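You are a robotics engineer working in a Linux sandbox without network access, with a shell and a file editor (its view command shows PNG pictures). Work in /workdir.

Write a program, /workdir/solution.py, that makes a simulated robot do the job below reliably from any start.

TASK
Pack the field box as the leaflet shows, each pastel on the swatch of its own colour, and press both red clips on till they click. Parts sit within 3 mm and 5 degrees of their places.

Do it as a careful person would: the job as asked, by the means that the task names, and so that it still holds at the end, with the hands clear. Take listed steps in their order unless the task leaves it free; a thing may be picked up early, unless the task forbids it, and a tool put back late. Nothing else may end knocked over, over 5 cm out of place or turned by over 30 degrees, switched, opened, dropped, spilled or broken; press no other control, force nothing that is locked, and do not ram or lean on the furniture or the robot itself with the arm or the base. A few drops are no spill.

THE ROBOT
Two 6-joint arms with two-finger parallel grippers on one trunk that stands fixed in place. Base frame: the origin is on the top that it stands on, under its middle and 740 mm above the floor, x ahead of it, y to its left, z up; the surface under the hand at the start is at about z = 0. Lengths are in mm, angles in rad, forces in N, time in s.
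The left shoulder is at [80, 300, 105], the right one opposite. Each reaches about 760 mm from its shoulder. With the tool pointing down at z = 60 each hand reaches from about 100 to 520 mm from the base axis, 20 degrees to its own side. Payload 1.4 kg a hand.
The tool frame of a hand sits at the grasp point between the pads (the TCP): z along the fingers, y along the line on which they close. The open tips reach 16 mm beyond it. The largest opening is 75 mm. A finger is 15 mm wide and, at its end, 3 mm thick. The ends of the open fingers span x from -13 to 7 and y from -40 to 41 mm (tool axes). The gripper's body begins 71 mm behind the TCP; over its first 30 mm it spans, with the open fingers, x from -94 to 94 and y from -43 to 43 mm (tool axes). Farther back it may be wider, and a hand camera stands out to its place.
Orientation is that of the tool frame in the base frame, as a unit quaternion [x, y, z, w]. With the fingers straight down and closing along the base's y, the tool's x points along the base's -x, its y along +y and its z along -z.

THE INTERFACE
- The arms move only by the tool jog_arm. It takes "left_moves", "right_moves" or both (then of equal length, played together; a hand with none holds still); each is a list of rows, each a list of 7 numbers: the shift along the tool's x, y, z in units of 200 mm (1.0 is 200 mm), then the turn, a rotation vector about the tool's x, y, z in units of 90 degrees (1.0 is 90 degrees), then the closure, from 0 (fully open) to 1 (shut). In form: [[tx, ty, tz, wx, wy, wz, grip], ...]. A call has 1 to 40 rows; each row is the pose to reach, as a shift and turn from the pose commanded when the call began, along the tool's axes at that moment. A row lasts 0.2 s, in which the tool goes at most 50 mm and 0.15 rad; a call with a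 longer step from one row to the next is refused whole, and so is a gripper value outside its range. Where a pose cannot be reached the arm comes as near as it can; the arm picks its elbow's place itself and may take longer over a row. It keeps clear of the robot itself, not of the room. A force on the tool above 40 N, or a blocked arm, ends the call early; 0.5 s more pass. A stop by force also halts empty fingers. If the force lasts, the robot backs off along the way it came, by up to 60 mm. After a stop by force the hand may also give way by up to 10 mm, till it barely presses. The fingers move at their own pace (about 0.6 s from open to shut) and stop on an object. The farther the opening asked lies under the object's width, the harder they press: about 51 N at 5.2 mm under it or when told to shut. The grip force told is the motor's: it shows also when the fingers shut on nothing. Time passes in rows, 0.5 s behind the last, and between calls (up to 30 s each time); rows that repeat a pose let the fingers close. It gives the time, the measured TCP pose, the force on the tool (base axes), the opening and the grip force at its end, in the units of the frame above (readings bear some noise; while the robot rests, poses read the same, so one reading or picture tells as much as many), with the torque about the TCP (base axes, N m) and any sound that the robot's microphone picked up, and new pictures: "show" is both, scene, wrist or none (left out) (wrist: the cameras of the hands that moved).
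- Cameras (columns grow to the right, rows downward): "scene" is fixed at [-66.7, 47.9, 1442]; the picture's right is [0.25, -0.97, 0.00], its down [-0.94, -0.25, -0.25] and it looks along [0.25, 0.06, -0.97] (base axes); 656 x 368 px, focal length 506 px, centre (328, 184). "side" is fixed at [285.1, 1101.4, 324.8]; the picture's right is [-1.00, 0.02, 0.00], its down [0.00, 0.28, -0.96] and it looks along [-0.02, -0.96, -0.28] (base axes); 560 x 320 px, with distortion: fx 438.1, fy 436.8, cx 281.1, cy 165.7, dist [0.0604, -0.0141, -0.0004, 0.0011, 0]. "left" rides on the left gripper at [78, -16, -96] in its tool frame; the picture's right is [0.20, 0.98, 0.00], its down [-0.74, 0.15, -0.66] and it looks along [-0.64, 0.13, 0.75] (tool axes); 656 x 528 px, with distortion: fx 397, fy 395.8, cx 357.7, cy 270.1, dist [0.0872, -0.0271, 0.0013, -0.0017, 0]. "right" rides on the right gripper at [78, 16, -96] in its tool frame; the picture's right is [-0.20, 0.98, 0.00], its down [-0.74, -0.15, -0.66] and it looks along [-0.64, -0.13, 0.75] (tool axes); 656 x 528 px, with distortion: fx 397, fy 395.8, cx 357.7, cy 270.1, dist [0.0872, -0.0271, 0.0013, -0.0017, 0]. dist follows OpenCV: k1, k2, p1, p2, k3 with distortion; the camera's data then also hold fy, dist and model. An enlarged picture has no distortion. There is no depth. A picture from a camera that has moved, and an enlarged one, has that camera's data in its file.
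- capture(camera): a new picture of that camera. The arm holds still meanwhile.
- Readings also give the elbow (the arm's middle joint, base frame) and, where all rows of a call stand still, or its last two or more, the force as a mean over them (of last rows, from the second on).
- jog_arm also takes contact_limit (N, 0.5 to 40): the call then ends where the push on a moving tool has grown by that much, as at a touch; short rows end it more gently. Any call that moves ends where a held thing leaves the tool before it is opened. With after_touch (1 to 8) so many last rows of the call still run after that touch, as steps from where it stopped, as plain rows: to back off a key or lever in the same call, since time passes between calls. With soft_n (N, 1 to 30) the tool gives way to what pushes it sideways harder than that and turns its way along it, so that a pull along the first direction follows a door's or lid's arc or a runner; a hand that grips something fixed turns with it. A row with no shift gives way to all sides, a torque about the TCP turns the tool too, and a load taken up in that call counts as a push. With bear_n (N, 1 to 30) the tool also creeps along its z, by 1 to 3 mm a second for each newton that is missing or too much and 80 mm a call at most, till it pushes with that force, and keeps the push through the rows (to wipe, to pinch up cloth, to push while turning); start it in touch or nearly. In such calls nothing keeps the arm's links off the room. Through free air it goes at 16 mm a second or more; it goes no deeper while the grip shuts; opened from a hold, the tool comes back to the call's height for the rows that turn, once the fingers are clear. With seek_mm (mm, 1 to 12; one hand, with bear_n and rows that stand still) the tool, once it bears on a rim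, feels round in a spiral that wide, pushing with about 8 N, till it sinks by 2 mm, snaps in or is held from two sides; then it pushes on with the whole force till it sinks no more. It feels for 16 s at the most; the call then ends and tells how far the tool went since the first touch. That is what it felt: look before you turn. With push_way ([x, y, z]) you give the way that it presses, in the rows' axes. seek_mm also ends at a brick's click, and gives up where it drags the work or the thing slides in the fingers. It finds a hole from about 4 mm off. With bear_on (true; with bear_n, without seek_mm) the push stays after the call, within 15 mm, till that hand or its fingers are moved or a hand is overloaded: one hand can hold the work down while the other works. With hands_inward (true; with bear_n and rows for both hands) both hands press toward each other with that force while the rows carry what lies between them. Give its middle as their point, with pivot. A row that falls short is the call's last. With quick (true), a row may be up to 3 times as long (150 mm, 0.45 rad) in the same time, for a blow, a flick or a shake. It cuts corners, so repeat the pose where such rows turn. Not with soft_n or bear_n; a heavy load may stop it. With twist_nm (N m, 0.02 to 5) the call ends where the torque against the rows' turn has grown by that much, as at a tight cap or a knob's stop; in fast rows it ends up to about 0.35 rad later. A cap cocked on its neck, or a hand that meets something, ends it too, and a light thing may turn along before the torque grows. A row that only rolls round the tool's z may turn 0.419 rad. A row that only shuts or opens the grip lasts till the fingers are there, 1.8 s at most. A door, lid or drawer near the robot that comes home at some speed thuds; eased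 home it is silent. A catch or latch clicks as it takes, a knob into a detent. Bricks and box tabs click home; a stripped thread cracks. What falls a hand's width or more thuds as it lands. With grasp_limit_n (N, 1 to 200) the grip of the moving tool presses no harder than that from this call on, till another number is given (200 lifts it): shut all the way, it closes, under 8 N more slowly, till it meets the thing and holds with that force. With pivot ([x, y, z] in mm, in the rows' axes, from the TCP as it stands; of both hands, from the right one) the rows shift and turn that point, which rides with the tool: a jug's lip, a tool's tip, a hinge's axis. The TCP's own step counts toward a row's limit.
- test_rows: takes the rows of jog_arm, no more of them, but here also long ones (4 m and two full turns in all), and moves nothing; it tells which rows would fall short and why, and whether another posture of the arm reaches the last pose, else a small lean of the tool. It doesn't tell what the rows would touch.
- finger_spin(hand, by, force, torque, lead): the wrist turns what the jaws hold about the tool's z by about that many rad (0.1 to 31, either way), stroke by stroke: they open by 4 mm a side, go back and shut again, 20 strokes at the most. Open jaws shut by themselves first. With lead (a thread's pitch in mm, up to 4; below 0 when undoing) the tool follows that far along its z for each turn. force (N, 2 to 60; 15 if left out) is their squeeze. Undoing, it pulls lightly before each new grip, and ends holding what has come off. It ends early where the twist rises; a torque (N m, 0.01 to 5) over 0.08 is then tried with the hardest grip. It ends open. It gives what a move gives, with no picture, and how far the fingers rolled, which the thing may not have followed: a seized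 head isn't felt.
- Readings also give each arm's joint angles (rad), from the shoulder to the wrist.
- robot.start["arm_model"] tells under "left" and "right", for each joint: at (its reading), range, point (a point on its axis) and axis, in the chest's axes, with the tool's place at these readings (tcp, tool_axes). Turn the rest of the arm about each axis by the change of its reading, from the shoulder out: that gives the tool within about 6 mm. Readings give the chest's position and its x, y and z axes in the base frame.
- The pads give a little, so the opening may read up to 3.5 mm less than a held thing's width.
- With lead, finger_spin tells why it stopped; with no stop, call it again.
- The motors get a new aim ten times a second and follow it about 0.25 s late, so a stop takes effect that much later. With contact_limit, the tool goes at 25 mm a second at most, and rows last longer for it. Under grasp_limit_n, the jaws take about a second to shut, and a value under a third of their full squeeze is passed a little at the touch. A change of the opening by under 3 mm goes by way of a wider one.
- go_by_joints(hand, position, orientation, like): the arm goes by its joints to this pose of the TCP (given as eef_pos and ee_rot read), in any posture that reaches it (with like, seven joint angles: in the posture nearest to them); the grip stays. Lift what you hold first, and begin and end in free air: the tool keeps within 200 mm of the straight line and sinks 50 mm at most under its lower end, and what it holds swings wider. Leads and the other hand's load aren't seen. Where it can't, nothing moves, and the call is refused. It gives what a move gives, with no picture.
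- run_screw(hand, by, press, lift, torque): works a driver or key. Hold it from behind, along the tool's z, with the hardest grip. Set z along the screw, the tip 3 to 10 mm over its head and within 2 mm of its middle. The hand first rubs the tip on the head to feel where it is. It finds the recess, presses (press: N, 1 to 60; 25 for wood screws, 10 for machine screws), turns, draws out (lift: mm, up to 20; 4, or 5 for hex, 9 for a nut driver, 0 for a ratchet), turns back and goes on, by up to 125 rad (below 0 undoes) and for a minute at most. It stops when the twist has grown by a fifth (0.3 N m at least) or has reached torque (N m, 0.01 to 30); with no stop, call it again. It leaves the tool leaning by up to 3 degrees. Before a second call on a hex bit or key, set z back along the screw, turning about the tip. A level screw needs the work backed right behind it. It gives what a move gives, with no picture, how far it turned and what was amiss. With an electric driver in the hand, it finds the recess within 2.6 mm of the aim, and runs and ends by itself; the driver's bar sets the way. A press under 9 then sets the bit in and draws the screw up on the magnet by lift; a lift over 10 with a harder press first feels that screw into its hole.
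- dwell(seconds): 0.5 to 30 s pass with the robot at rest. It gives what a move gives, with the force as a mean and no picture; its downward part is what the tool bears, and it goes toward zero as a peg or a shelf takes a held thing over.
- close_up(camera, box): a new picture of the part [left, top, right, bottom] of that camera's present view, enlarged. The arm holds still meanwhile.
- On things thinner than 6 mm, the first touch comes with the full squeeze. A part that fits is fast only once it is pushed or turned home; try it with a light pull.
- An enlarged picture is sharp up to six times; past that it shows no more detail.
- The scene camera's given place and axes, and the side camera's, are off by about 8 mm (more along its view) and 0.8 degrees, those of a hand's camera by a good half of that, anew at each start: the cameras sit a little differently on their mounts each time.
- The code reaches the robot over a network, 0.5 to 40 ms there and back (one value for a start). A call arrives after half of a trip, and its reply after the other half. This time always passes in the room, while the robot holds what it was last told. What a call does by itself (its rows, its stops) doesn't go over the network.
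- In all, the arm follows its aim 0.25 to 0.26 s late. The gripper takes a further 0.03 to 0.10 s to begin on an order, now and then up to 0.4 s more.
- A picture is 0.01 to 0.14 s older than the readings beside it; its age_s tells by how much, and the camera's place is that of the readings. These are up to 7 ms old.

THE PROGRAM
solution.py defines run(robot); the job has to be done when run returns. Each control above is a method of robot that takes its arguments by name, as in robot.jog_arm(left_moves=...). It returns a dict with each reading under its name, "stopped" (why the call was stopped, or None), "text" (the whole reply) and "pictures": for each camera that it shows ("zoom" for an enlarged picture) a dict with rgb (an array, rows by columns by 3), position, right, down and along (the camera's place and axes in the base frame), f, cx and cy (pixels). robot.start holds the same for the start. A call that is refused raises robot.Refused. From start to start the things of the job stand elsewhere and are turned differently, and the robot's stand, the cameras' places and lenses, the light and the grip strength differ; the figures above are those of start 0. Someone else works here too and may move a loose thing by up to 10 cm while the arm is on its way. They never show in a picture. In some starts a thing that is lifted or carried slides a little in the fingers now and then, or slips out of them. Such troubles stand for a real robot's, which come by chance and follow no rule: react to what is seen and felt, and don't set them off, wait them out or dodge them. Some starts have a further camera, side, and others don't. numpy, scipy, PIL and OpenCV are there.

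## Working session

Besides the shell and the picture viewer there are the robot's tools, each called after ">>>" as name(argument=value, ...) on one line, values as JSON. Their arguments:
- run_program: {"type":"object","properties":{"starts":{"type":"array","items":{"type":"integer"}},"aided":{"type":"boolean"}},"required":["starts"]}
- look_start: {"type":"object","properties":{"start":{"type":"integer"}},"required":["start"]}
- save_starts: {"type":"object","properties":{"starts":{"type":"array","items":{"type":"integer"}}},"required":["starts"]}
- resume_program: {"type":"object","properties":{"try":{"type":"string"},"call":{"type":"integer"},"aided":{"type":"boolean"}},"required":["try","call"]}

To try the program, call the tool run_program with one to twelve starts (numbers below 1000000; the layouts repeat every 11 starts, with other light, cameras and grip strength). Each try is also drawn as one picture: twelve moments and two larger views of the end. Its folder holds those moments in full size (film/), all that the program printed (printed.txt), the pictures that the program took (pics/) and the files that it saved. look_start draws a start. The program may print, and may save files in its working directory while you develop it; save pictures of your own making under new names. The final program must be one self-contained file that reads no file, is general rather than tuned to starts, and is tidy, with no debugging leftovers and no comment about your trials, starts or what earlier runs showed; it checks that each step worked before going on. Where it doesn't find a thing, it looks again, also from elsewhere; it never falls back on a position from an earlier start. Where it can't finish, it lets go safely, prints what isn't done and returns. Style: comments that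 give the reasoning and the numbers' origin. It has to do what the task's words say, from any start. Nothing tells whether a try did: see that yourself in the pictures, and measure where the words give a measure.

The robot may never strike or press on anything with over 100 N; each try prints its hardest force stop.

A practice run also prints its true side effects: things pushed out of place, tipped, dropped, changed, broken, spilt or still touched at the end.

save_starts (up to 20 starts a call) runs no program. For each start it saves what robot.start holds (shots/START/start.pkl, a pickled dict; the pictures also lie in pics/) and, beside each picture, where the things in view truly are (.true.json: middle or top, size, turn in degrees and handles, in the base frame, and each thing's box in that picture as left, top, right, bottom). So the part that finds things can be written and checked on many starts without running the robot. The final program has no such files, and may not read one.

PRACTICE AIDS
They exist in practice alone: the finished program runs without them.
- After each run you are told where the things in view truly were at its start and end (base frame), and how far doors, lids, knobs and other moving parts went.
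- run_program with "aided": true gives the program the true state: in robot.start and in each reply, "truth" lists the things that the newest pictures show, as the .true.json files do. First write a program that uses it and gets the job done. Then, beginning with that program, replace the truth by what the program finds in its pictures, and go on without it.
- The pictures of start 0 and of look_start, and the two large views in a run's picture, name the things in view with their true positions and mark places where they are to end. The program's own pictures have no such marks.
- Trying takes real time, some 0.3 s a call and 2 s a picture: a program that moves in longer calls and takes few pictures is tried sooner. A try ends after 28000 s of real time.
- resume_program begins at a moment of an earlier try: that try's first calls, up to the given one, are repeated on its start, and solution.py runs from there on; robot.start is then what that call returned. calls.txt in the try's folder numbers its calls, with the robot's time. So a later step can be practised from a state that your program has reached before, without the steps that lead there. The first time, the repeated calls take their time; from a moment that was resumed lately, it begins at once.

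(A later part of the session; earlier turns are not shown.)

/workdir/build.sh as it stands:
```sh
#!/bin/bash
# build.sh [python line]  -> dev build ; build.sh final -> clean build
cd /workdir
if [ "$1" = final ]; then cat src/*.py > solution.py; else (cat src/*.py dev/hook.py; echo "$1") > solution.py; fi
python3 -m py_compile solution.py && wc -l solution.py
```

View /workdir/runs/045_start130/film.png

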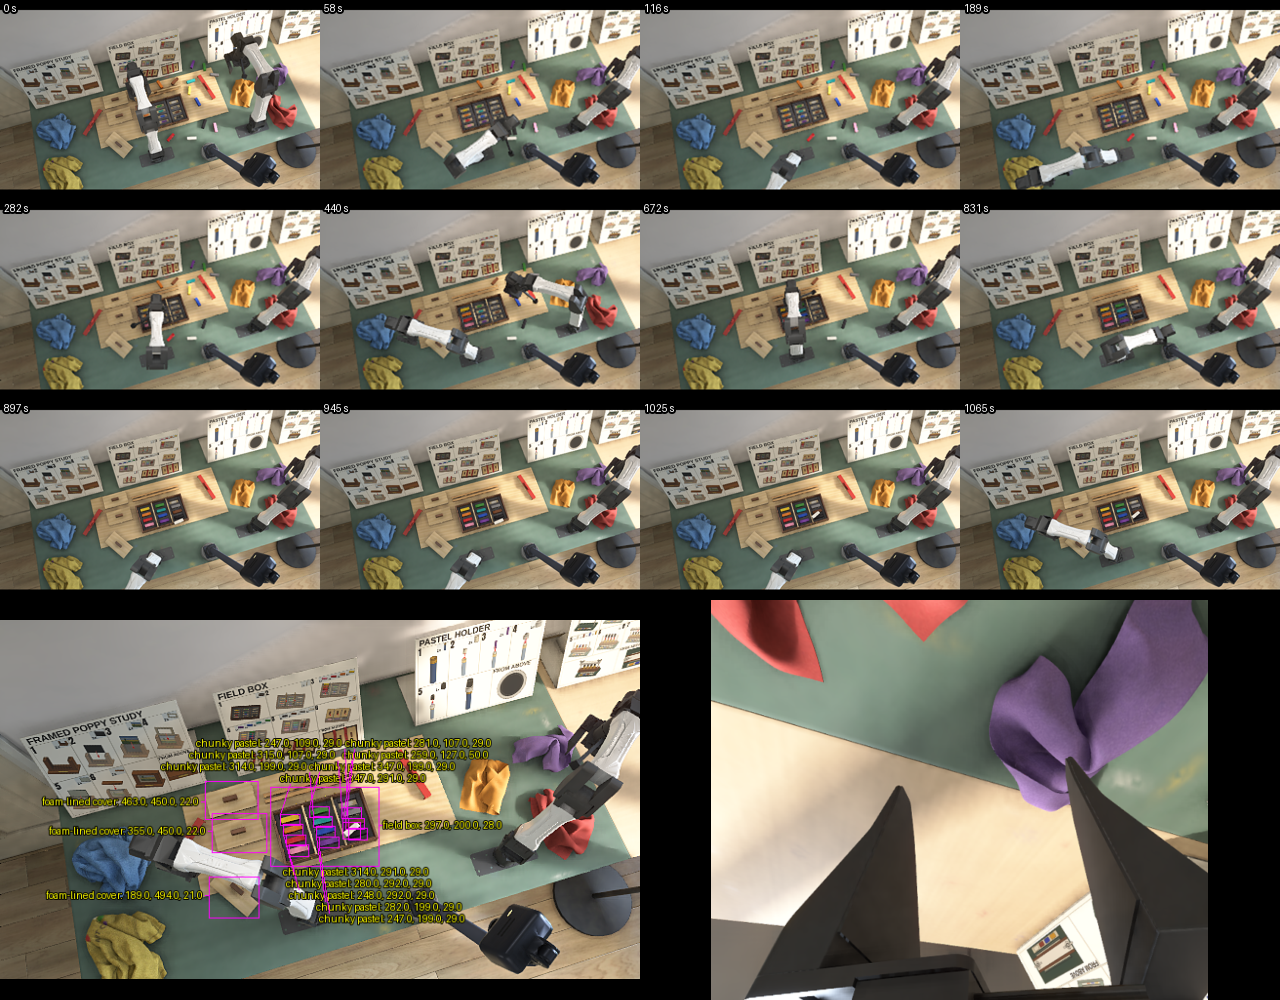

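```bash
cd /workdir; tail -130 runs/045_start130/calls.txt | tr '\n' ';' | cut -c1-4000; cat dev/ov.sh dev/tr.sh dev/tp.sh
```

```text
264 763.0 s jog_arm;265 763.0 s test_rows;266 768.8 s jog_arm;267 771.9 s jog_arm;268 774.5 s jog_arm;269 777.2 s jog_arm;270 779.4 s jog_arm;271 780.1 s jog_arm;272 785.2 s jog_arm;273 789.1 s jog_arm;274 791.8 s jog_arm;275 794.5 s jog_arm;276 799.3 s jog_arm;277 800.6 s jog_arm;278 801.3 s jog_arm;279 802.4 s jog_arm;280 808.6 s jog_arm;281 810.0 s jog_arm;282 816.7 s jog_arm;283 817.4 s jog_arm;284 817.5 s test_rows;285 817.5 s test_rows;286 817.7 s test_rows;287 817.7 s test_rows;288 817.8 s test_rows;289 817.9 s test_rows;290 818.1 s test_rows;291 826.5 s jog_arm;292 828.8 s jog_arm;293 831.4 s jog_arm;294 834.2 s jog_arm;295 835.9 s jog_arm;296 836.6 s jog_arm;297 839.6 s jog_arm;298 840.3 s go_by_joints;299 841.0 s jog_arm;300 841.7 s jog_arm;301 842.6 s jog_arm;302 843.4 s jog_arm;303 844.3 s jog_arm;304 850.1 s jog_arm;305 852.8 s jog_arm;306 852.8 s capture;307 852.8 s close_up;308 852.8 s close_up;309 852.8 s close_up;310 852.8 s close_up;311 861.8 s test_rows;312 867.8 s jog_arm;313 868.5 s jog_arm;314 873.2 s jog_arm;315 873.2 s capture;316 878.1 s capture;317 878.2 s close_up;318 878.2 s close_up;319 878.2 s close_up;320 878.2 s close_up;321 878.2 s close_up;322 878.2 s close_up;323 890.5 s test_rows;324 894.3 s jog_arm;325 896.7 s jog_arm;326 896.7 s capture;327 901.6 s capture;328 901.6 s close_up;329 901.7 s close_up;330 901.7 s close_up;331 901.7 s close_up;332 901.7 s close_up;333 901.7 s close_up;334 917.4 s capture;335 922.5 s capture;336 922.5 s close_up;337 922.5 s close_up;338 922.6 s close_up;339 922.6 s close_up;340 922.6 s close_up;341 922.6 s close_up;342 937.6 s test_rows;343 941.9 s jog_arm;344 944.9 s jog_arm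;345 944.9 s capture;346 945.0 s close_up;347 945.0 s close_up;348 945.0 s close_up;349 945.0 s close_up;350 959.5 s jog_arm;351 965.8 s jog_arm;352 972.9 s jog_arm;353 974.9 s jog_arm;354 976.3 s test_rows;355 980.9 s jog_arm;356 983.3 s jog_arm;357 986.1 s jog_arm;358 987.9 s jog_arm;359 988.6 s jog_arm;360 990.8 s jog_arm;361 991.5 s go_by_joints;362 992.2 s jog_arm;363 992.9 s jog_arm;364 993.8 s jog_arm;365 994.5 s jog_arm;366 995.5 s jog_arm;367 1001.3 s jog_arm;368 1004.0 s jog_arm;369 1004.0 s capture;370 1009.2 s capture;371 1009.3 s close_up;372 1009.3 s close_up;373 1009.3 s close_up;374 1009.3 s close_up;375 1009.3 s close_up;376 1009.3 s close_up;377 1024.7 s capture;378 1030.1 s capture;379 1030.1 s close_up;380 1030.1 s close_up;381 1030.1 s close_up;382 1030.1 s close_up;383 1030.2 s close_up;384 1030.2 s close_up;385 1044.3 s capture;386 1049.0 s capture;387 1049.0 s close_up;388 1049.1 s close_up;389 1049.1 s close_up;390 1049.1 s close_up;391 1049.1 s close_up;392 1049.1 s close_up;393 1065.4 s jog_arm;
#!/bin/bash
# overview of a run: setbacks, surveys with missing parts, sounds, doubtful seats
for r in "$@"; do for d in /workdir/runs/$r*; do echo "== $(basename $d) $(tail -2 $d/printed.txt | tr '\n' ' ' | cut -c1-150)"; awk '/SETBACK|SOUND|Traceback|Error|MISSED|HUNT/ {print substr($0,1,110)} /survey box/ && !/missing \[\]/ && !/divider 1.*divider 2.*pink/ {print substr($0,1,140)} /SEATED/ {if ($NF>1.9) print}' $d/trace.txt; done; done
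#!/bin/bash
# tr.sh run from to
awk -v a=$2 -v b=$3 '{n=substr($1,2,length($1)-2)+0; if(n>=a&&n<=b)print}' /workdir/runs/$1*/trace.txt | grep -v "rest<" | sed -E 's/ sd \([^)]*\)//; s/ t[0-9]+\.[0-9]$//; s/<[a-z_]+ / /; s/\. +/ /g' | cut -c1-${4:-135}
#!/bin/bash
grep -E "DROP|ROLL|RIGHTED|SETBACK|HUNT|CHOOSE|SNAP|SOUND|set_down<|$2" /workdir/runs/$1/trace.txt | grep -v "  fit" | cut -c1-150
```

```bash
cd /workdir; cp dev/cand_045.py dev/final_045.py; cat src/d_find.py; cat dev/mk.py
```

```text
# ---------------------------------------------------------------- finding parts anywhere

class Overhead(View):
    """Pictures from one place, joined and turned into a view straight down on a region."""
    LEVEL = 20          # about the height of the parts' tops
    PIXEL = 1.25        # mm; a divider's top is then five pixels wide

    def __init__(self, views, low, high):
        eye = views[0].T[:3, 3]
        size = tuple(int(n) for n in (np.array(high) - low) / self.PIXEL)
        focal = (eye[2] - self.LEVEL) / self.PIXEL
        self.T, self.focal = pose(eye) @ turn(x=180), np.array([focal, focal])
        self.centre = np.array([eye[0] - low[0], high[1] - eye[1]]) / self.PIXEL
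        image, valid = np.zeros((size[1], size[0], 3), np.uint8), np.zeros(size[::-1], np.uint8)
        rays = self.rays([(0, 0), (1, 0), (0, 1)])
        for v in views:
            K = np.array([[v.focal[0], 0, v.centre[0]], [0, v.focal[1], v.centre[1]], [0, 0, 1]])
            H = K @ v.T[:3, :3].T @ np.c_[rays[1] - rays[0], rays[2] - rays[0], rays[0]]
            inner = cv2.erode(v.valid, np.ones((5, 5)), borderValue=0)
            seen = cv2.warpPerspective(inner, H, size, flags=cv2.WARP_INVERSE_MAP) > 0
            patch = cv2.warpPerspective(v.raw, H, size, flags=cv2.WARP_INVERSE_MAP | cv2.INTER_CUBIC)[seen]
            if valid[seen].any():       # exposures differ, which would leave seams
                patch = patch * np.median(((image[seen] + 1.0) / (patch + 1.0))[valid[seen] > 0], 0)
            image[seen], valid[seen] = patch.round().clip(0, 255), 1
        super().__init__(image, self.focal, self.centre, self.T, valid, views[0].gain)
        self.known, self.leaflets = np.zeros_like(valid), np.zeros_like(valid)      # not searched
        # For 16 directions: how clear an edge runs across it at or next to each pixel, 0 to 15.
        gx, gy = (cv2.Sobel(self.image, cv2.CV_32F, *d, scale=1 / 8) for d in ((1, 0), (0, 1)))
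        xx, xy, yy = (cv2.transform(a * b, np.ones((1, 3))) for a, b in ((gx, gx), (gx, gy), (gy, gy)))
        self.across = []
        for angle in np.arange(16) * np.pi / 16:
            c, s = float(np.cos(angle)), float(np.sin(angle))
            power = 3 * (c * c * xx + 2 * c * s * xy + s * s * yy) - 2 * (xx + yy)
            clear = np.sqrt(power.clip(0))
            clear = (16.5 * clear / (clear + 7)).clip(max=15).astype(np.uint8)
            self.across.append(cv2.dilate(clear, np.ones((3, 3))))

    def rule_out(self, T, blocks):
        """Nothing else is to be found where this thing lies."""
        self.hide(T, corners(blocks))
        outline = cv2.convexHull(self.project(apply(T, corners(blocks))).reshape(-1, 2).astype(np.int32))
        cv2.fillConvexPoly(self.known, outline, 1)

    def rectangles(self, top, count, ground=BOARD_TOP / 2):
        """The best places for the top face of this block, as (score, pose) with its part
        standing at that height. An edge behind a known thing counts as half seen."""
        level = top[5] + ground
        half = (top[3:5] - top[9] / 3) * self.focal[0] / (self.T[2, 3] - level)
        pad = int(np.hypot(*half)) + 2
        maps = [np.pad(np.where(self.known, 8, m), pad) for m in self.across]
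        rows, columns = self.valid.shape
        best, which = np.zeros((rows, columns), np.uint16), np.zeros((rows, columns), np.uint8)
        angles = np.linspace(0, np.pi, int(min(half[0], 70) * 1.2), endpoint=False)
        for index, angle in enumerate(angles):
            axes = np.array([[np.cos(angle), np.sin(angle)], [-np.sin(angle), np.cos(angle)]])
            pairs = []
            for k in (0, 1):
                edge = maps[int(round(angle / np.pi * 16) + 8 * k) % 16]
                sides = []
                for sign in (-1, 1):
                    total = np.zeros((rows, columns), np.uint8)
                    for t in np.linspace(-1, 1, 8) * max(half[1 - k] - 3, 0.5):
                        u, v = np.round(pad + sign * half[k] * axes[k] + t * axes[1 - k]).astype(int)
                        total += edge[v:v + rows, u:u + columns]
                    sides.append(total)
                pairs.append(cv2.multiply(*sides, scale=1 / 60))
            score = cv2.multiply(*pairs, dtype=cv2.CV_16U)
            which = cv2.max(which, cv2.compare(score, best, cv2.CMP_GT) & index)
            best = cv2.max(best, score)
        best[cv2.erode(self.leaflets | self.known, np.ones((7, 7))) > 0] = 0
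        found = []
        for _ in range(count):
            _, score, _, (u, v) = cv2.minMaxLoc(best)
            cv2.circle(best, (u, v), int(min(half[1], 12)) + 3, 0, -1)
            place = self.on_level((u, v), level) - [0, 0, top[5]]
            found.append(((score / 240 ** 2) ** 0.25, pose(place) @ turn(z=-np.degrees(angles[which[v, u]]))))
        return found


class Plan(Overhead):
    """The scene camera's view of the table, which also tells free ground from clutter."""

    def __init__(self, views, low, high):
        super().__init__(views, low, high)
        self.grounds = self.bare_ground()
        for _ in range(3):
            self.level_tint()
            self.grounds = self.bare_ground()
        if self.grounds[1].any():       # the board serves as the colour reference
            self.image *= np.float32(BOARD / np.median(self.image[self.grounds[1] > 0], 0)).clip(0.6, 1.6)
        self.stands = []        # pose and blocks of the leaflets and of the wall behind them
        self.find_leaflets()

    def bare_ground(self):
        """Masks of table and board, by their tints, which shadows change little. They are among
        the three commonest within the arms' easy reach, with the grey of robot and foam; the
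        board's is the least blue of those that are not far rarer than the second."""
        smooth = cv2.blur(self.image, (3, 3)) + 3
        tint = (smooth[..., :2] / smooth.sum(2, keepdims=True) * 200).astype(np.uint8)
        rest = (self.valid > 0) & (smooth[..., 1] > 35)
        reach = int(self.project((500, 0, self.LEVEL))[0])
        kinds = []
        for _ in range(3):
            counts = cv2.calcHist([tint[:, :reach]], [0, 1], rest[:, :reach].astype(np.uint8), [200, 200], [0, 200] * 2)
            peak = np.array(cv2.minMaxLoc(cv2.GaussianBlur(counts, (0, 0), 1))[3][::-1])
            mask = rest & (np.linalg.norm((tint - peak.astype(np.float32)) / [6, 3.5], axis=2) < 1)
            kinds.append((mask[:, :reach].sum(), peak.sum(), mask.astype(np.uint8)))
            rest = rest & ~mask
        kinds.sort(key=lambda k: -k[0])
        board = max((k for k in kinds if k[0] >= 0.4 * kinds[1][0]), key=lambda k: k[1])
        return [next(k for k in kinds if k is not board)[2], board[2]]

    def level_tint(self):
        """A lamp from one side tints the table unevenly. Each ground is of one colour, so what
        differs from that, averaged over some 80 mm, is the light's and is divided out."""
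        def shrunk(image):
            return cv2.resize(np.float32(image), None, fx=1 / 8, fy=1 / 8, interpolation=cv2.INTER_AREA)
        logs = np.log(shrunk(self.image) + 3)
        tint, sums = logs - logs.mean(2, keepdims=True), np.zeros((*logs.shape[:2], 4), np.float32)
        for mask in self.grounds:
            bare = shrunk(mask) > 0.9
            bare[:, int(self.project((520, 0, self.LEVEL))[0] / 8):] = False      # leaflets stand there
            if bare.any():
                sums[bare] = np.c_[tint[bare] - np.median(tint[bare], 0), np.ones(bare.sum())]
        sums = cv2.GaussianBlur(sums, (0, 0), 10 / self.PIXEL)
        self.image /= cv2.resize(np.exp(sums[..., :3] / (sums[..., 3:] + 1e-3)), self.valid.shape[::-1])

    def find_leaflets(self):
        """A leaflet is a big patch of white beyond the board (x = 520) and the parked arms, with
        holes where its pictures are. It is 300 mm high and leans back by 33 degrees from its
        lower edge, toward a wall some 200 mm behind that."""
        white = self.image.min(2) > np.maximum(0.82 * self.image.max(2), 112)
        white = cv2.morphologyEx(white & ~(self.grounds[0] | self.grounds[1]), cv2.MORPH_OPEN, np.ones((3, 3)))
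        outlines = cv2.findContours(cv2.dilate(white, np.ones((3, 3))), cv2.RETR_EXTERNAL, cv2.CHAIN_APPROX_SIMPLE)[0]
        for hull in map(cv2.convexHull, outlines):
            if cv2.contourArea(hull) > 5000 and self.on_level(hull.mean((0, 1)), 0)[0] > 520:
                cv2.fillConvexPoly(self.leaflets, hull, 1)
                outline = self.on_level(cv2.approxPolyDP(hull, 6, True)[:, 0], 0)
                foot = outline[outline[:, 0] < outline[:, 0].min() + 25]
                T = pose((foot[:, 0].mean(), 0, 0))
                ends = np.array([foot[:, 1].min(), foot[:, 1].max()])
                self.stands += [(T @ turn(y=33), np.array([block((0, 150), tuple(ends), (0, 300), PAPER)])),
                                (T, np.array([block((185, 400), tuple(ends + [-250, 250]), (0, 1000), PAPER)]))]

    def ground_shares(self, points):
        """How many of these points show the bare table, and how many the bare board."""
        pixels = self.project(points)
        return np.array([sample(mask, pixels, cv2.INTER_NEAREST).mean() for mask in self.grounds])

    def even(self, points):
        """Whether no edge runs through these points."""
        pixels = self.project(points)
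        return (np.max([sample(m, pixels, cv2.INTER_NEAREST) for m in self.across[::2]], 0) > 7).mean() < 0.04

    def grounded(self, T, blocks):
        """T moved along the line of sight to the height of the ground round the part."""
        table, board = self.ground_shares(apply(T, ring(blocks))) + 0.01
        sight = T[:3, 3] - self.T[:3, 3]
        return pose(sight * (BOARD_TOP * board / (table + board) - T[2, 3]) / sight[2]) @ T

    def map_clutter(self):
        """Note how far it is to the big things that are neither ground nor known."""
        other = self.valid & ~(self.grounds[0] | self.grounds[1] | cv2.dilate(self.known, np.ones((5, 5))))
        other = cv2.morphologyEx(other & ~self.leaflets, cv2.MORPH_CLOSE, np.ones((5, 5)))
        other = cv2.morphologyEx(other, cv2.MORPH_OPEN, np.ones((29, 29)))      # stains are smaller
        self.clutter = cv2.distanceTransform((other == 0).astype(np.uint8), cv2.DIST_L2, 3) * self.PIXEL

    def clutter_gap(self, points):
        """How far points keep from the leaflets and from that clutter: cloths, 45 mm high."""
        pixels = self.project(points * [1, 1, 0]).clip(0, np.array(self.valid.shape[::-1]) - 1.01)
        return min([np.maximum(sample(self.clutter, pixels), points[:, 2] - 45).min()]
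                   + [block_gap(points, T, blocks) for T, blocks in self.stands])


def colour_at(view, T, x, y, z):
    """The median colour on a patch of a part, or None where it is hidden."""
    points = apply(T, grid(x, y, [z]))
    points = points[view.sees(points)]
    return np.median(view.colours(view.project(points)), 0) if len(points) > 3 else None


def swatch_colours(view, box):
    return [colour_at(view, box, np.linspace(x - 13, x + 13, 9), [y - 3, y, y + 3], SWATCH) for x, y in POCKETS]


def colour_distance(seen, colour):
    """In deviations. Sun and shade change the brightness by some 13 %, the tint by some 5 %."""
    sheen = 15 + 0.3 * np.max(colour, -1, keepdims=True)      # swamps a strong colour's weak channels
    d = np.log(seen + sheen) - np.log(colour + sheen)
    level = d.mean(-1, keepdims=True)
    return np.sqrt((((d - level) / 0.05) ** 2).sum(-1) + (level[..., 0] / 0.13) ** 2)


def surface(view, T, blocks):
    """Points spread over the box that are in view, and the colours that they should show."""
    points = grid(np.arange(-150, 151, 5.3), np.arange(-90, 91, 4.1), [FOAM_TOP])
    points = points[view.sees(apply(T, points), 3)]
    which, colours = cast(blocks, apply(inv(T), view.T[:3, 3]), points)
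    return apply(T, points[which >= 0]), colours[which >= 0]


def camera_gain(view, T):
    """By how much a camera shows the empty box's foam and walls brighter, per colour."""
    points, colours = surface(view, T, BOX)
    plain = (colours == FOAM).all(1) | (colours == WALNUT).all(1)
    return view.gain * np.median(view.colours(view.project(points[plain])) / colours[plain], 0)


def colour_misfit(seen, colours):
    """The share of many points whose tint or relative brightness is wrong, from logarithms."""
    level = (seen - colours).mean(-1, keepdims=True)
    tint = (((seen - colours - level) / 0.2) ** 2).sum(-1, keepdims=True)
    return (tint + ((level - np.median(level, -2, keepdims=True)) / 0.5) ** 2).clip(max=1).mean((-2, -1))


def pocket_off(view, T, blocks):
    """Whether the box's colours fit better one pocket or one bay away, where edges look the same.
    What a shift takes out of view counts like a wrong match, of which some 60 % misfits. With
    little of the box in view, as past a held cover, there is no telling."""
    misfits, counts = [], []
    for shift in ((0, 0, 0), (0, ROW, 0), (0, -ROW, 0), (BAY, 0, 0), (-BAY, 0, 0)):
        points, colours = surface(view, T @ pose(shift), blocks)
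        seen = view.colours(view.project(points))
        misfits.append(colour_misfit(np.log(seen + 15), np.log(colours + 15)) if len(points) > 100 else 1)
        counts.append(len(points) + 1)
    shares = (np.array(counts) / counts[0]).clip(max=1)
    return counts[0] > 150 and (shares * misfits + (1 - shares) * 0.6).min() < 0.88 * misfits[0]


def match_box(view, T, blocks, doubt):
    """The pose near T at which the box's colours fit the picture best. Its edges alone would not
    do from afar, since they repeat with the pockets. Random poses are tried, the best kept and
    varied, each time by less; a variation is sized by how far it moves the picture."""
    points, colours = surface(view, T, blocks)
    if len(points) < 50:
        return T
    random = np.random.default_rng(0)
    pick = random.permutation(len(points))[:350]
    points, colours = apply(inv(T), points[pick]), np.log(colours[pick] + 15).astype(np.float32)
    rates = np.array([view.project(apply(T @ nudge(step / 100), points)) - view.project(apply(T, points))
                      for step in np.diag(doubt)]).reshape(6, -1) * 100

    def misfit(image, steps):
        moves = steps * doubt
        placed = points @ Rotation.from_rotvec(moves[:, 3:]).as_matrix().transpose(0, 2, 1) + moves[:, None, :3]
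        seen = sample(image, view.project(apply(T, placed)))
        tinge = np.median(seen - colours, 1, keepdims=True)     # white balance is off by up to some 15 %
        tinge = (tinge - tinge.mean(2, keepdims=True)).clip(-0.15, 0.15)
        outside = (seen[..., 0] == 0).mean(1)
        return colour_misfit(seen - tinge, colours) + 0.5 * outside ** 2 + 0.001 * (steps ** 2).sum(1)
    best = np.zeros((1, 6))
    for pixels, count in ((1000, 5000), (16, 2000), (11, 1500), (7, 1000), (4, 600), (2, 400)):
        shape = np.linalg.inv(rates @ rates.T / len(points) / (pixels / 2) ** 2 + np.eye(6))
        steps = np.resize(best, (count, 6)) + random.multivariate_normal(np.zeros(6), shape, count)
        image = np.log(cv2.GaussianBlur(view.image, (0, 0), min(pixels / 4, 4)) + 15)
        costs = np.concatenate([misfit(image, some) for some in np.split(steps, count // 50)])
        best = steps[np.argsort(costs)[:count // 50]]
    return T @ nudge(best[0] * doubt)


def footprint(blocks, margin, step=6.0):
    """Points that cover the ground under these blocks and a margin round them."""
    low, high = blocks[:, :2].min(0) - margin, blocks[:, 3:5].max(0) + margin
    return grid(*(np.linspace(a, b, int((b - a) / step) + 2) for a, b in zip(low, high)), [0])


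def ring(blocks):
    points = footprint(blocks, 16)
    return points[(abs(points[:, :2]) > blocks[:, 3:5].max(0) + 7).any(1)]


def top_points(part):
    """Points on the face that a part is searched by, clear of its edges."""
    x, y, z = part.mark[3:6]
    return grid(np.linspace(5 - x, x - 5, 9), np.linspace(-1, 1, 3) * max(y - 5, 1), [z])


def paint(view, points):
    """The colour of a patch and how mottled it is (1: as by grain), or None if it is mostly hidden.
    A part is of one colour all over, which tells it from swatches and print."""
    seen = view.colours(view.project(points[view.sees(points)]))
    if len(seen) < 0.35 * len(points):
        return None, np.inf
    colour = np.median(seen, 0)
    return colour, np.percentile(np.linalg.norm(seen - colour, axis=1), 75) / (0.06 * colour.max() + 5)


def long_axis(view, patch, like):
    """The pose on the ground under a long patch in a picture, at the height of `like` and the
    same way round, and the patch's length and width."""
    points = view.on_level(np.argwhere(patch)[:, ::-1], like[2, 3] + 18)
    middle, size, angle = cv2.minAreaRect(np.float32(points[:, :2]))
    T = pose((*middle, like[2, 3])) @ turn(z=angle + 90 * (size[1] > size[0]))
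    return T @ turn(z=180 * (T[:3, 0] @ like[:3, 0] < 0)), max(size), min(size)


def red_bars(view, near):
    """Pose and mask of each patch that could be a clip, however it lies, the nearest first. Its
    red is 2.5 times its green and its blue; wood, brass and brown stay under 1.6."""
    red, green, blue = view.image.transpose(2, 0, 1)
    _, labels, sizes, _ = cv2.connectedComponentsWithStats(
        view.valid & (red > 1.6 * green + 5) & (green < 1.3 * blue + 5))
    bars = []
    for label in 1 + np.flatnonzero(sizes[1:, cv2.CC_STAT_AREA] > 500):
        T, length, width = long_axis(view, labels == label, near)
        if 120 < length < 230 and width < 65:
            bars.append((T, labels == label))
    return sorted(bars, key=lambda bar: np.linalg.norm(gap(near, bar[0])[:3]))


def outline(view, T, blocks):
    mask = np.zeros_like(view.valid)
    for points in view.project(apply(T, corners(blocks))):
        cv2.fillConvexPoly(mask, cv2.convexHull(np.int32(points.round())), 1)
    return mask & view.valid


def fit_roll(view, T, patch, roll):
    """A score from 0 to 1 and a pose for a clip that shows as this patch, if rolled by so much."""
    guess = T @ rolled(CLIP, roll)
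    guess = T @ inv(long_axis(view, outline(view, guess, CLIP), T)[0]) @ guess
    fit = fit_blocks([view], CLIP, guess, spread(3, 3, 3, 2, 2, 2), normal=1 + (abs(abs(roll) - 90) > 45))
    drawn = outline(view, fit.T, CLIP)
    return (fit.support + (drawn & patch).sum() / (drawn | patch).sum()) / 2, fit.T


def sightings(plan, parts):
    """Where the plan shows these parts of one kind: a pose or None for each."""
    model = parts[0]
    patch, surround = top_points(model), ring(model.blocks)
    colours = np.array([p.mark[6:9] for p in parts])
    found = []
    for shape, T in plan.rectangles(model.mark, 250 if model.kind in ('pastel', 'cover') else 60):
        colour, mottle = paint(plan, apply(T, patch))
        # Bare ground round it tells a part from pictures on the leaflets and from the box.
        cost = 8 * (1 - shape) + 8 * max(0.55 - plan.ground_shares(apply(T, surround)).sum(), 0)
        if colour is not None:
            found.append((cost + min(mottle, 3) + min(colour_distance(colour, colours).min(), 3), cost, colour, T))
    kept = []
    for _, cost, colour, T in sorted(found, key=lambda f: f[0])[:3 * len(parts) + 10]:
        blocks = pastel_blocks(colour) if model.kind == 'pastel' else model.blocks
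        fit = fit_blocks([plan], blocks, plan.grounded(T, blocks), spread(2.5, 2, 1, 2, 3, 3), reach=3)
        colour, mottle = paint(plan, apply(fit.T, patch))
        if colour is not None:
            # A shadow's edge mottles a true part too, so much mottle counts little more than some.
            kept.append((cost + 2.2 * np.log1p(mottle) + 8 * (1 - fit.support), colour, fit.T))
    kept.sort(key=lambda f: f[0] + colour_distance(f[1], colours).min())
    apart = []
    for cost, colour, T in kept:
        size = model.blocks[:, 3:5].max(0) * [1.7, 1.5] + [0, 3]
        if all((abs(apply(inv(other), T[:3, 3])[:2]) > size).any() for _, _, other in apart):
            apart.append((cost, colour, T))
    costs = np.array([cost + colour_distance(colour, colours) for cost, colour, _ in apart]).reshape(-1, len(parts))
    for column, part in enumerate(parts):
        for row, (_, _, T) in enumerate(apart):
            # Parts that look alike keep their places; a place that a hand found empty is doubted.
            costs[row, column] -= 0.2 * (part.T is not None and np.linalg.norm(gap(part.T, T)[:3]) < 20)
            costs[row, column] += 3 * sum(np.linalg.norm(place - T[:2, 3]) < 12 for place in part.absent)
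    costs = np.vstack([costs, np.full((len(parts),) * 2, 11.0)])        # rows for "not seen"
    rows, columns = linear_sum_assignment(costs)
    poses = [None] * len(parts)
    for row, column in zip(rows, columns):
        poses[column] = apart[row][2] if row < len(apart) else None
    return poses


"""mk.py run call 'python line' -> resumed dev build"""
import sys,pickle,glob,subprocess
L=pickle.load(open(f'/workdir/runs/{sys.argv[1]}/log.pkl','rb')); S=[l for l in L if l[0]=='state' and l[1]<=int(sys.argv[2])][-1]
print('state at',S[1]); subprocess.run(['/workdir/build.sh',open('/workdir/dev/topple.py').read()+f'\n_resume({S[2]!r})\n'+sys.argv[3]])
```

```bash
cd /workdir; cat src/c_fit.py; ./build.sh ""
```

```text
# ---------------------------------------------------------------- fitting models to pictures

class View:
    """A picture without lens distortion, and the pose T of its camera."""

    def __init__(self, image, focal, centre, T, valid, gain=1.0):
        self.focal, self.centre = np.array(focal, float), np.array(centre, float)
        self.T, self.raw, self.valid, self.gain = T, image, valid, gain
        self.image = cv2.GaussianBlur(image / np.float32(gain), (0, 0), 0.7)    # against grain
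        self.solids = []        # whatever hides the scene, as half-spaces in the camera's frame

    @classmethod
    def of(cls, picture, T=None, gain=1.0):
        image = picture['rgb']
        valid = np.ones(image.shape[:2], np.uint8)
        focal = picture['f'], picture.get('fy', picture['f'])
        centre = picture['cx'] - 0.5, picture['cy'] - 0.5       # OpenCV counts pixel middles
        if 'dist' in picture:
            K = np.array([[focal[0], 0, centre[0]], [0, focal[1], centre[1]], [0, 0, 1]])
            maps = cv2.initUndistortRectifyMap(K, np.array(picture['dist'], float), None, K,
                                               valid.shape[::-1], cv2.CV_32FC1)
            image = cv2.remap(image, *maps, cv2.INTER_CUBIC, borderMode=cv2.BORDER_REPLICATE)
            valid = cv2.remap(valid, *maps, cv2.INTER_NEAREST)
        return cls(image, focal, centre, camera_pose(picture) if T is None else T, valid, gain)

    def project(self, points):
        p = apply(inv(self.T), points)
        return p[..., :2] / np.maximum(p[..., 2:], 1) * self.focal + self.centre

    def rays(self, pixels):
        xy = (np.asarray(pixels, float) - self.centre) / self.focal
        return np.concatenate([xy, np.ones_like(xy[..., :1])], -1) @ self.T[:3, :3].T

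    def on_level(self, pixels, z):
        d = self.rays(pixels)
        return self.T[:3, 3] + d * (z - self.T[2, 3]) / np.minimum(d[..., 2:], -1e-3)

    def colours(self, pixels):
        return sample(self.image, pixels)

    def hide(self, T, solids):
        """From now on skip what lies behind these convex pieces, given in the frame T."""
        self.solids += [ConvexHull(apply(inv(self.T) @ T, s)).equations for s in solids]

    def sees(self, points, margin=1.0):
        seen = sample(self.valid, self.project(points), cv2.INTER_NEAREST) > 0
        p = apply(inv(self.T), points)
        for planes in self.solids:
            rate = p @ planes[:, :3].T
            t = (margin - planes[:, 3]) / np.where(abs(rate) < 1e-9, 1e-9, rate)
            enter = np.where(rate < 0, t, 0).max(1)
            seen &= enter > np.where(rate >= 0, t, 1).min(1).clip(max=1)
        return seen & (p[:, 2] > 20)


def camera_pose(picture):
    U, _, V = np.linalg.svd(np.c_[picture['right'], picture['down'], picture['along']])
    return pose(picture['position'], U @ V)


def sample(image, pixels, mode=cv2.INTER_LINEAR):
    """The image's values at any array of pixels; 0 outside of it."""
    pixels = np.asarray(pixels, np.float32)
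    shape = pixels.shape[:-1] + image.shape[2:]
    if not pixels.size:
        return np.zeros(shape, image.dtype)
    rows = pixels.reshape(-1, pixels.shape[-2] if pixels.ndim > 2 else 1, 2)
    return cv2.remap(image, rows, None, mode).reshape(shape)


def cast(blocks, eye, points, up=2):
    """For the rays from the eye through the points: the block hit first (-1: none), and the
    colour seen there, with upright faces at 0.6 of the brightness of those across the axis `up`."""
    d = points - eye
    slope = (1 / np.where(abs(d) < 1e-9, 1e-9, d)).T
    depth, which, top = np.full(len(d), np.inf), np.full(len(d), -1), np.zeros(len(d), bool)
    for k, b in enumerate(blocks):
        low, high = (b[:3] - eye)[:, None] * slope, (b[3:6] - eye)[:, None] * slope
        near = np.minimum(low, high)
        enter = near.max(0)
        hit = (enter <= np.maximum(low, high).min(0)) & (enter > 0) & (enter < depth)
        depth[hit], which[hit], top[hit] = enter[hit], k, near[up, hit] == enter[hit]
    return which, blocks[which, 6:9] * np.where(top, 1, 0.6)[:, None]


def likeness(seen, colour):
    """1 where a colour seen could be this one, shaded or with some glare; toward 0 where not."""
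    colour = np.asarray(colour, np.float32)
    hue, tint = (c - c.mean(-1, keepdims=True) for c in (seen, colour))
    level = (seen.mean(-1) + 10) / (colour.mean(-1) + 10)
    shade = level.clip(0.4, 1.4)
    size = np.linalg.norm(tint, axis=-1)
    share = ((hue * tint).sum(-1) / (size ** 2 + 1)).clip(0.55 * shade.clip(max=1), 1.3 * shade)
    off = np.linalg.norm(hue - share[..., None] * tint, axis=-1)
    allowed = 4 + shade * (0.09 * colour.mean(-1) + 0.14 * size)
    return 1 / (1 + (off / allowed) ** 4 + (np.log(level / shade) / 0.35) ** 2)


class Edges:
    """Points on the edges of a model that a view should show, with the colours on both sides."""

    def __init__(self, view, T, points, along, outward, inner, outer):
        keep = view.sees(apply(T, points + outward)) & view.sees(apply(T, points - outward))
        self.view = view
        self.points, self.along, self.outward = points[keep], along[keep], outward[keep]
        self.inner, self.outer = inner[keep], outer[keep]       # outer is nan where not known

    @classmethod
    def of_blocks(cls, view, T, blocks, others=None):
        """The blocks' edges every 3 mm; `others` hide and back them but are not fitted. A lone
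        thin block's short edges get more points, as nothing else tells where it ends."""
        eye, up = apply(inv(T), view.T[:3, 3]), abs(T[2, :3]).argmax()
        rows = []
        for k, b in enumerate(blocks):
            for axis in range(3):
                half = (b[3 + axis] - b[axis]) / 2 - b[9] - 1
                count = max(int(half / 1.5), 7 * (len(blocks) == 1 and half < 3))
                steps = ((np.arange(count) + 0.5) / max(count, 1) * 2 - 1) * half
                rows.append(grid([k], [axis], [-1, 1], [-1, 1], steps))
        k, axis, s1, s2, step = np.vstack(rows).T
        k, axis = k.astype(int), axis.astype(int)
        b, along = blocks[k], np.eye(3)[axis]
        n1, n2 = np.eye(3)[(axis + 1) % 3] * s1[:, None], np.eye(3)[(axis + 2) % 3] * s2[:, None]
        radius = b[:, 9:]
        core = (b[:, :3] + b[:, 3:6]) / 2 + along * step[:, None]
        core += ((b[:, 3:6] - b[:, :3]) / 2 - radius) * (n1 + n2)
        front1, front2 = (((eye - core) * n).sum(1, keepdims=True) > radius for n in (n1, n2))
        outward = unit(np.cross(along, eye - core))
        outward *= np.sign((outward * np.where(front1, n2, n1)).sum(1, keepdims=True))
        # A rounded edge shows at its middle between two faces in view, else at its outline.
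        points = core + radius * np.where(front1 & front2, (n1 + n2) / np.sqrt(2), outward)
        keep = (front1 | front2)[:, 0]
        keep[keep] = view.sees(apply(T, points[keep]))
        k, points, along, outward, radius = (a[keep] for a in (k, points, along, outward, radius))

        scene = blocks if others is None else np.vstack([blocks, others])
        pixel = np.linalg.norm(points - eye, axis=1, keepdims=True) / view.focal[0]
        keep = cast(scene, eye, points - outward * 0.05)[0] == k
        points, along, outward, radius, pixel = (a[keep] for a in (points, along, outward, radius, pixel))
        inner = cast(scene, eye, points - outward * 1.6 * pixel, up)[1]
        behind, outer = cast(scene, eye, points + outward * (1.6 * pixel + 0.42 * radius), up)
        keep = (behind < 0) | (np.linalg.norm(outer - inner, axis=1) > 20)
        outer[behind < 0] = np.nan
        return cls(view, T, *(a[keep] for a in (points, along, outward, inner, outer)))

    def scan(self, T, reach):
        """Rate the places up to `reach` mm to both sides of each point as its edge (0 to 1)."""
        view, R = self.view, T[:3, :3]
        points = apply(T, self.points)
        self.at = view.project(points)
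        tangent = unit(view.project(points + 0.1 * self.along @ R.T) - self.at)
        self.normal = tangent[:, ::-1] * [-1, 1]
        rate = ((view.project(points + 0.1 * self.outward @ R.T) - self.at) * self.normal).sum(1)
        self.normal *= np.sign(rate)[:, None]
        self.scale = abs(rate) * 10                                     # pixels per mm
        n = int(2 * reach * np.median(self.scale)) + 2
        self.offsets = np.arange(-n, n + 1) / 2                         # half-pixel steps
        line = self.at[:, None] + np.arange(-n - 5, n + 6)[:, None] / 2 * self.normal[:, None]
        seen = sum(view.colours(line + a * tangent[:, None]) for a in (-1.5, 0, 1.5)) / 3
        step = seen[:, 7:-3] - seen[:, 3:-7]
        known = ~np.isnan(self.outer[:, 0])
        self.strength = np.empty(step.shape[:2], np.float32)
        # Between two known colours the step must go the right way; against an unknown
        # background, the inner side must have the part's colour and the outer rather not.
        change = (self.outer - self.inner)[known]
        full = np.linalg.norm(change, axis=1, keepdims=True).clip(40, 110) * 0.3
        self.strength[known] = (step[known] * unit(change)[:, None]).sum(2).clip(0) / full
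        like = likeness(seen[~known], self.inner[~known, None])
        self.strength[~known] = (np.linalg.norm(step[~known], axis=2) / 18
                                 * like[:, :-10] * (1 - 0.5 * like[:, 10:]))
        inside = sample(view.valid, line, cv2.INTER_NEAREST)
        self.strength *= inside[:, :-10] * inside[:, 10:]

    def match(self, T, reach):
        """The plane through the camera and the best edge near each point, and a weight."""
        self.scan(T, reach)
        s, index = self.strength, np.arange(len(self.at))
        peak = (s[:, 1:-1] >= s[:, :-2]) & (s[:, 1:-1] > s[:, 2:])
        near = np.exp(-(self.offsets[1:-1] / (reach * self.scale[:, None] + 1)) ** 2)
        merit = peak * s[:, 1:-1].clip(max=1.5) * near
        k = merit.argmax(1) + 1
        before, best, after = s[index, k - 1], s[index, k], s[index, k + 1]
        offset = self.offsets[k] + ((before - after) / (before - 2 * best + after - 1e-9) / 4).clip(-1, 1)
        rays = self.view.rays(self.at + offset[:, None] * self.normal)
        self.planes = unit(np.cross(rays, self.along @ T[:3, :3].T))
        self.weight = (merit.max(1) > 0) * ((best - 0.2) / 0.6).clip(0, 1)

    def misses(self, T):
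        return ((apply(T, self.points) - self.view.T[:3, 3]) * self.planes).sum(1)


class Fit:
    """The pose T of a model that best explains the edges in some views, near a guess.

    `edges` gives the model's Edges for a view and a pose. `doubt` holds the standard deviations
    of the guess in the model's own axes. `support` is the share of the edges that were found
    where they should be, and `count` the number of points on them.
    """

    def __init__(self, views, edges, guess, doubt, start=None, reach=4.0, normal=2):
        self.T = guess if start is None else start
        self.support, self.count = 0.0, 0
        for stage, width in enumerate([reach * 0.7 ** k for k in range(9) if reach * 0.7 ** k > 1] + [0.8]):
            if stage % 3 == 0:
                self.sets = [e for e in (edges(v, self.T) for v in views) if len(e.points) > 3]
                if not self.sets:
                    return
                if stage == 0 and start is None:
                    self.T = self.search(doubt, normal)
            for e in self.sets:
                e.match(self.T, width)
            for _ in range(3):
                self.improve(guess, doubt, width / 2)
        found = np.concatenate([e.weight * (abs(e.misses(self.T)) < 0.5 + 0.7 / e.scale) for e in self.sets])
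        self.support, self.count = found.mean(), len(found)

    def search(self, doubt, normal):
        """Try all shifts and turns within 2.5 deviations in the plane across one of the model's
        axes: the ground's plane for a part that lies, the pads' plane for one that is held."""
        e = self.sets[0]
        lever = np.r_[1, 1, 1, np.linalg.norm(np.cross(e.points[:, None], np.eye(3)), axis=2).max(0)]
        ways = [(normal + 1) % 3, (normal + 2) % 3, normal + 3]
        span = 2.5 * (doubt * lever)[ways]
        pitch = max(1.0, span.max() / 9)
        tries = grid(*(np.arange(-(s // pitch), s // pitch + 1) * pitch for s in span)) / lever[ways]
        e.scan(self.T, np.hypot(*span[:2]) + span[2] / 2)
        pick = slice(None, None, len(e.points) // 300 + 1)
        width = int(pitch * np.median(e.scale)) * 2 + 1
        merit = cv2.blur(cv2.dilate(e.strength[pick].clip(max=1), np.ones((1, width))), (width, 1))
        rates = np.c_[e.outward, np.cross(e.points, e.outward)][:, ways] * e.scale[:, None] * 2
        columns = (tries @ rates[pick].T + len(e.offsets) / 2).astype(int).clip(0, len(e.offsets) - 1)
        score = merit[np.arange(len(merit)), columns].mean(1)
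        step = np.zeros(6)
        step[ways] = tries[(score - 0.004 * ((tries / doubt[ways]) ** 2).sum(1)).argmax()]
        return self.T @ nudge(step)

    def improve(self, guess, doubt, tolerance):
        """One robust Gauss-Newton step. A point counts as good to 0.7 mm, although it is found
        far more finely, because neighbours share the model's errors."""
        stiffness, pull = np.diag(doubt ** -2.0), gap(self.T, guess) / doubt ** 2
        for e in self.sets:
            miss, normals = e.misses(self.T), e.planes @ self.T[:3, :3]
            J = np.c_[normals, np.cross(e.points, normals)]
            weight = e.weight / (1 + (miss / tolerance) ** 2) / 0.7 ** 2
            stiffness += J.T @ (J * weight[:, None])
            pull -= J.T @ (weight * miss)
        self.T = self.T @ nudge(np.linalg.solve(stiffness, pull))


def fit_blocks(views, blocks, guess, doubt, others=None, **options):
    return Fit(views, lambda v, T: Edges.of_blocks(v, T, blocks, others), guess, doubt, **options)


2207 solution.py
```

>>> run_program(starts=[130])

```text
start 130: the program ran to its end; ended at 1417 s after 593 calls; force stops 0; side effects: none; picture: runs/046_start130/film.png
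truly, at the start (base frame, mm): field box middle [297.0, 200.0, 28.0], turned -90.0 degrees; chunky pastel middle [393.0, -10.0, 17.0], turned 156.0 degrees; chunky pastel middle [485.0, 157.0, 17.0], turned -164.0 degrees; chunky pastel middle [145.0, 190.0, 9.0], turned -58.0 degrees; chunky pastel middle [126.0, -85.0, 9.0], turned 172.0 degrees; chunky pastel middle [521.0, -156.0, 14.0], turned 166.0 degrees; chunky pastel middle [450.0, -38.0, 17.0], turned 92.0 degrees; chunky pastel middle [307.0, -35.0, 17.0], turned 9.0 degrees; chunky pastel middle [563.0, -89.0, 9.0], turned -37.0 degrees; chunky pastel middle [105.0, 73.0, 9.0], turned 75.0 degrees; chunky pastel middle [450.0, -198.0, 17.0], turned -113.0 degrees; chunky pastel middle [479.0, 59.0, 17.0], turned -58.0 degrees; chunky pastel middle [166.0, -28.0, 9.0], turned 144.0 degrees; foam-lined cover middle [189.0, 494.0, 21.0], turned -56.0 degrees; foam-lined cover middle [355.0, 450.0, 22.0], turned 0.0 degrees; foam-lined cover middle [463.0, 450.0, 22.0], turned 0.0 degrees
truly, at the end (base frame, mm): field box middle [297.0, 200.0, 28.0], turned -90.0 degrees; chunky pastel middle [393.0, -10.0, 17.0], turned 156.0 degrees; chunky pastel middle [314.0, 291.0, 29.0], turned 90.0 degrees; chunky pastel middle [281.0, 292.0, 29.0], turned -90.0 degrees; chunky pastel middle [248.0, 291.0, 29.0], turned 90.0 degrees; chunky pastel middle [347.0, 199.0, 29.0], turned 90.0 degrees; chunky pastel middle [313.0, 199.0, 29.0], turned 89.0 degrees; chunky pastel middle [281.0, 200.0, 29.0], turned -90.0 degrees; chunky pastel middle [247.0, 200.0, 29.0], turned -90.0 degrees; chunky pastel middle [346.0, 107.0, 29.0], turned 89.0 degrees; chunky pastel middle [314.0, 108.0, 29.0], turned -91.0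 degrees; chunky pastel middle [280.0, 107.0, 29.0], turned -90.0 degrees; chunky pastel middle [248.0, 107.0, 29.0], turned 89.0 degrees; foam-lined cover middle [188.0, 494.0, 21.0], turned -56.0 degrees; foam-lined cover middle [355.0, 450.0, 22.0], turned 0.0 degrees; foam-lined cover middle [463.0, 450.0, 22.0], turned 0.0 degrees
Setback: the fingers missed the divider 1
Setback: no grip on the divider 1 serves to pack it
Setback: the fingers missed the yellow pastel
Setback: the fingers missed the yellow pastel
Setback: a finger has met something by the yellow pastel
Setback: the fingers missed the yellow pastel
Setback: the left arm was stopped: stopped in row 9 (left hand): the held thing left the tool; the commanded pose is now the measured one
Setback: the fingers missed the yellow pastel
Setback: the fingers missed the yellow pastel
Setback: a finger has met something by the yellow pastel
Setback: the fingers missed the yellow pastel
Not packed: yellow pastel, cover 1, cover 2, cover 3, clip 1, clip 2
calls 593 real 1080 cpu 166
```

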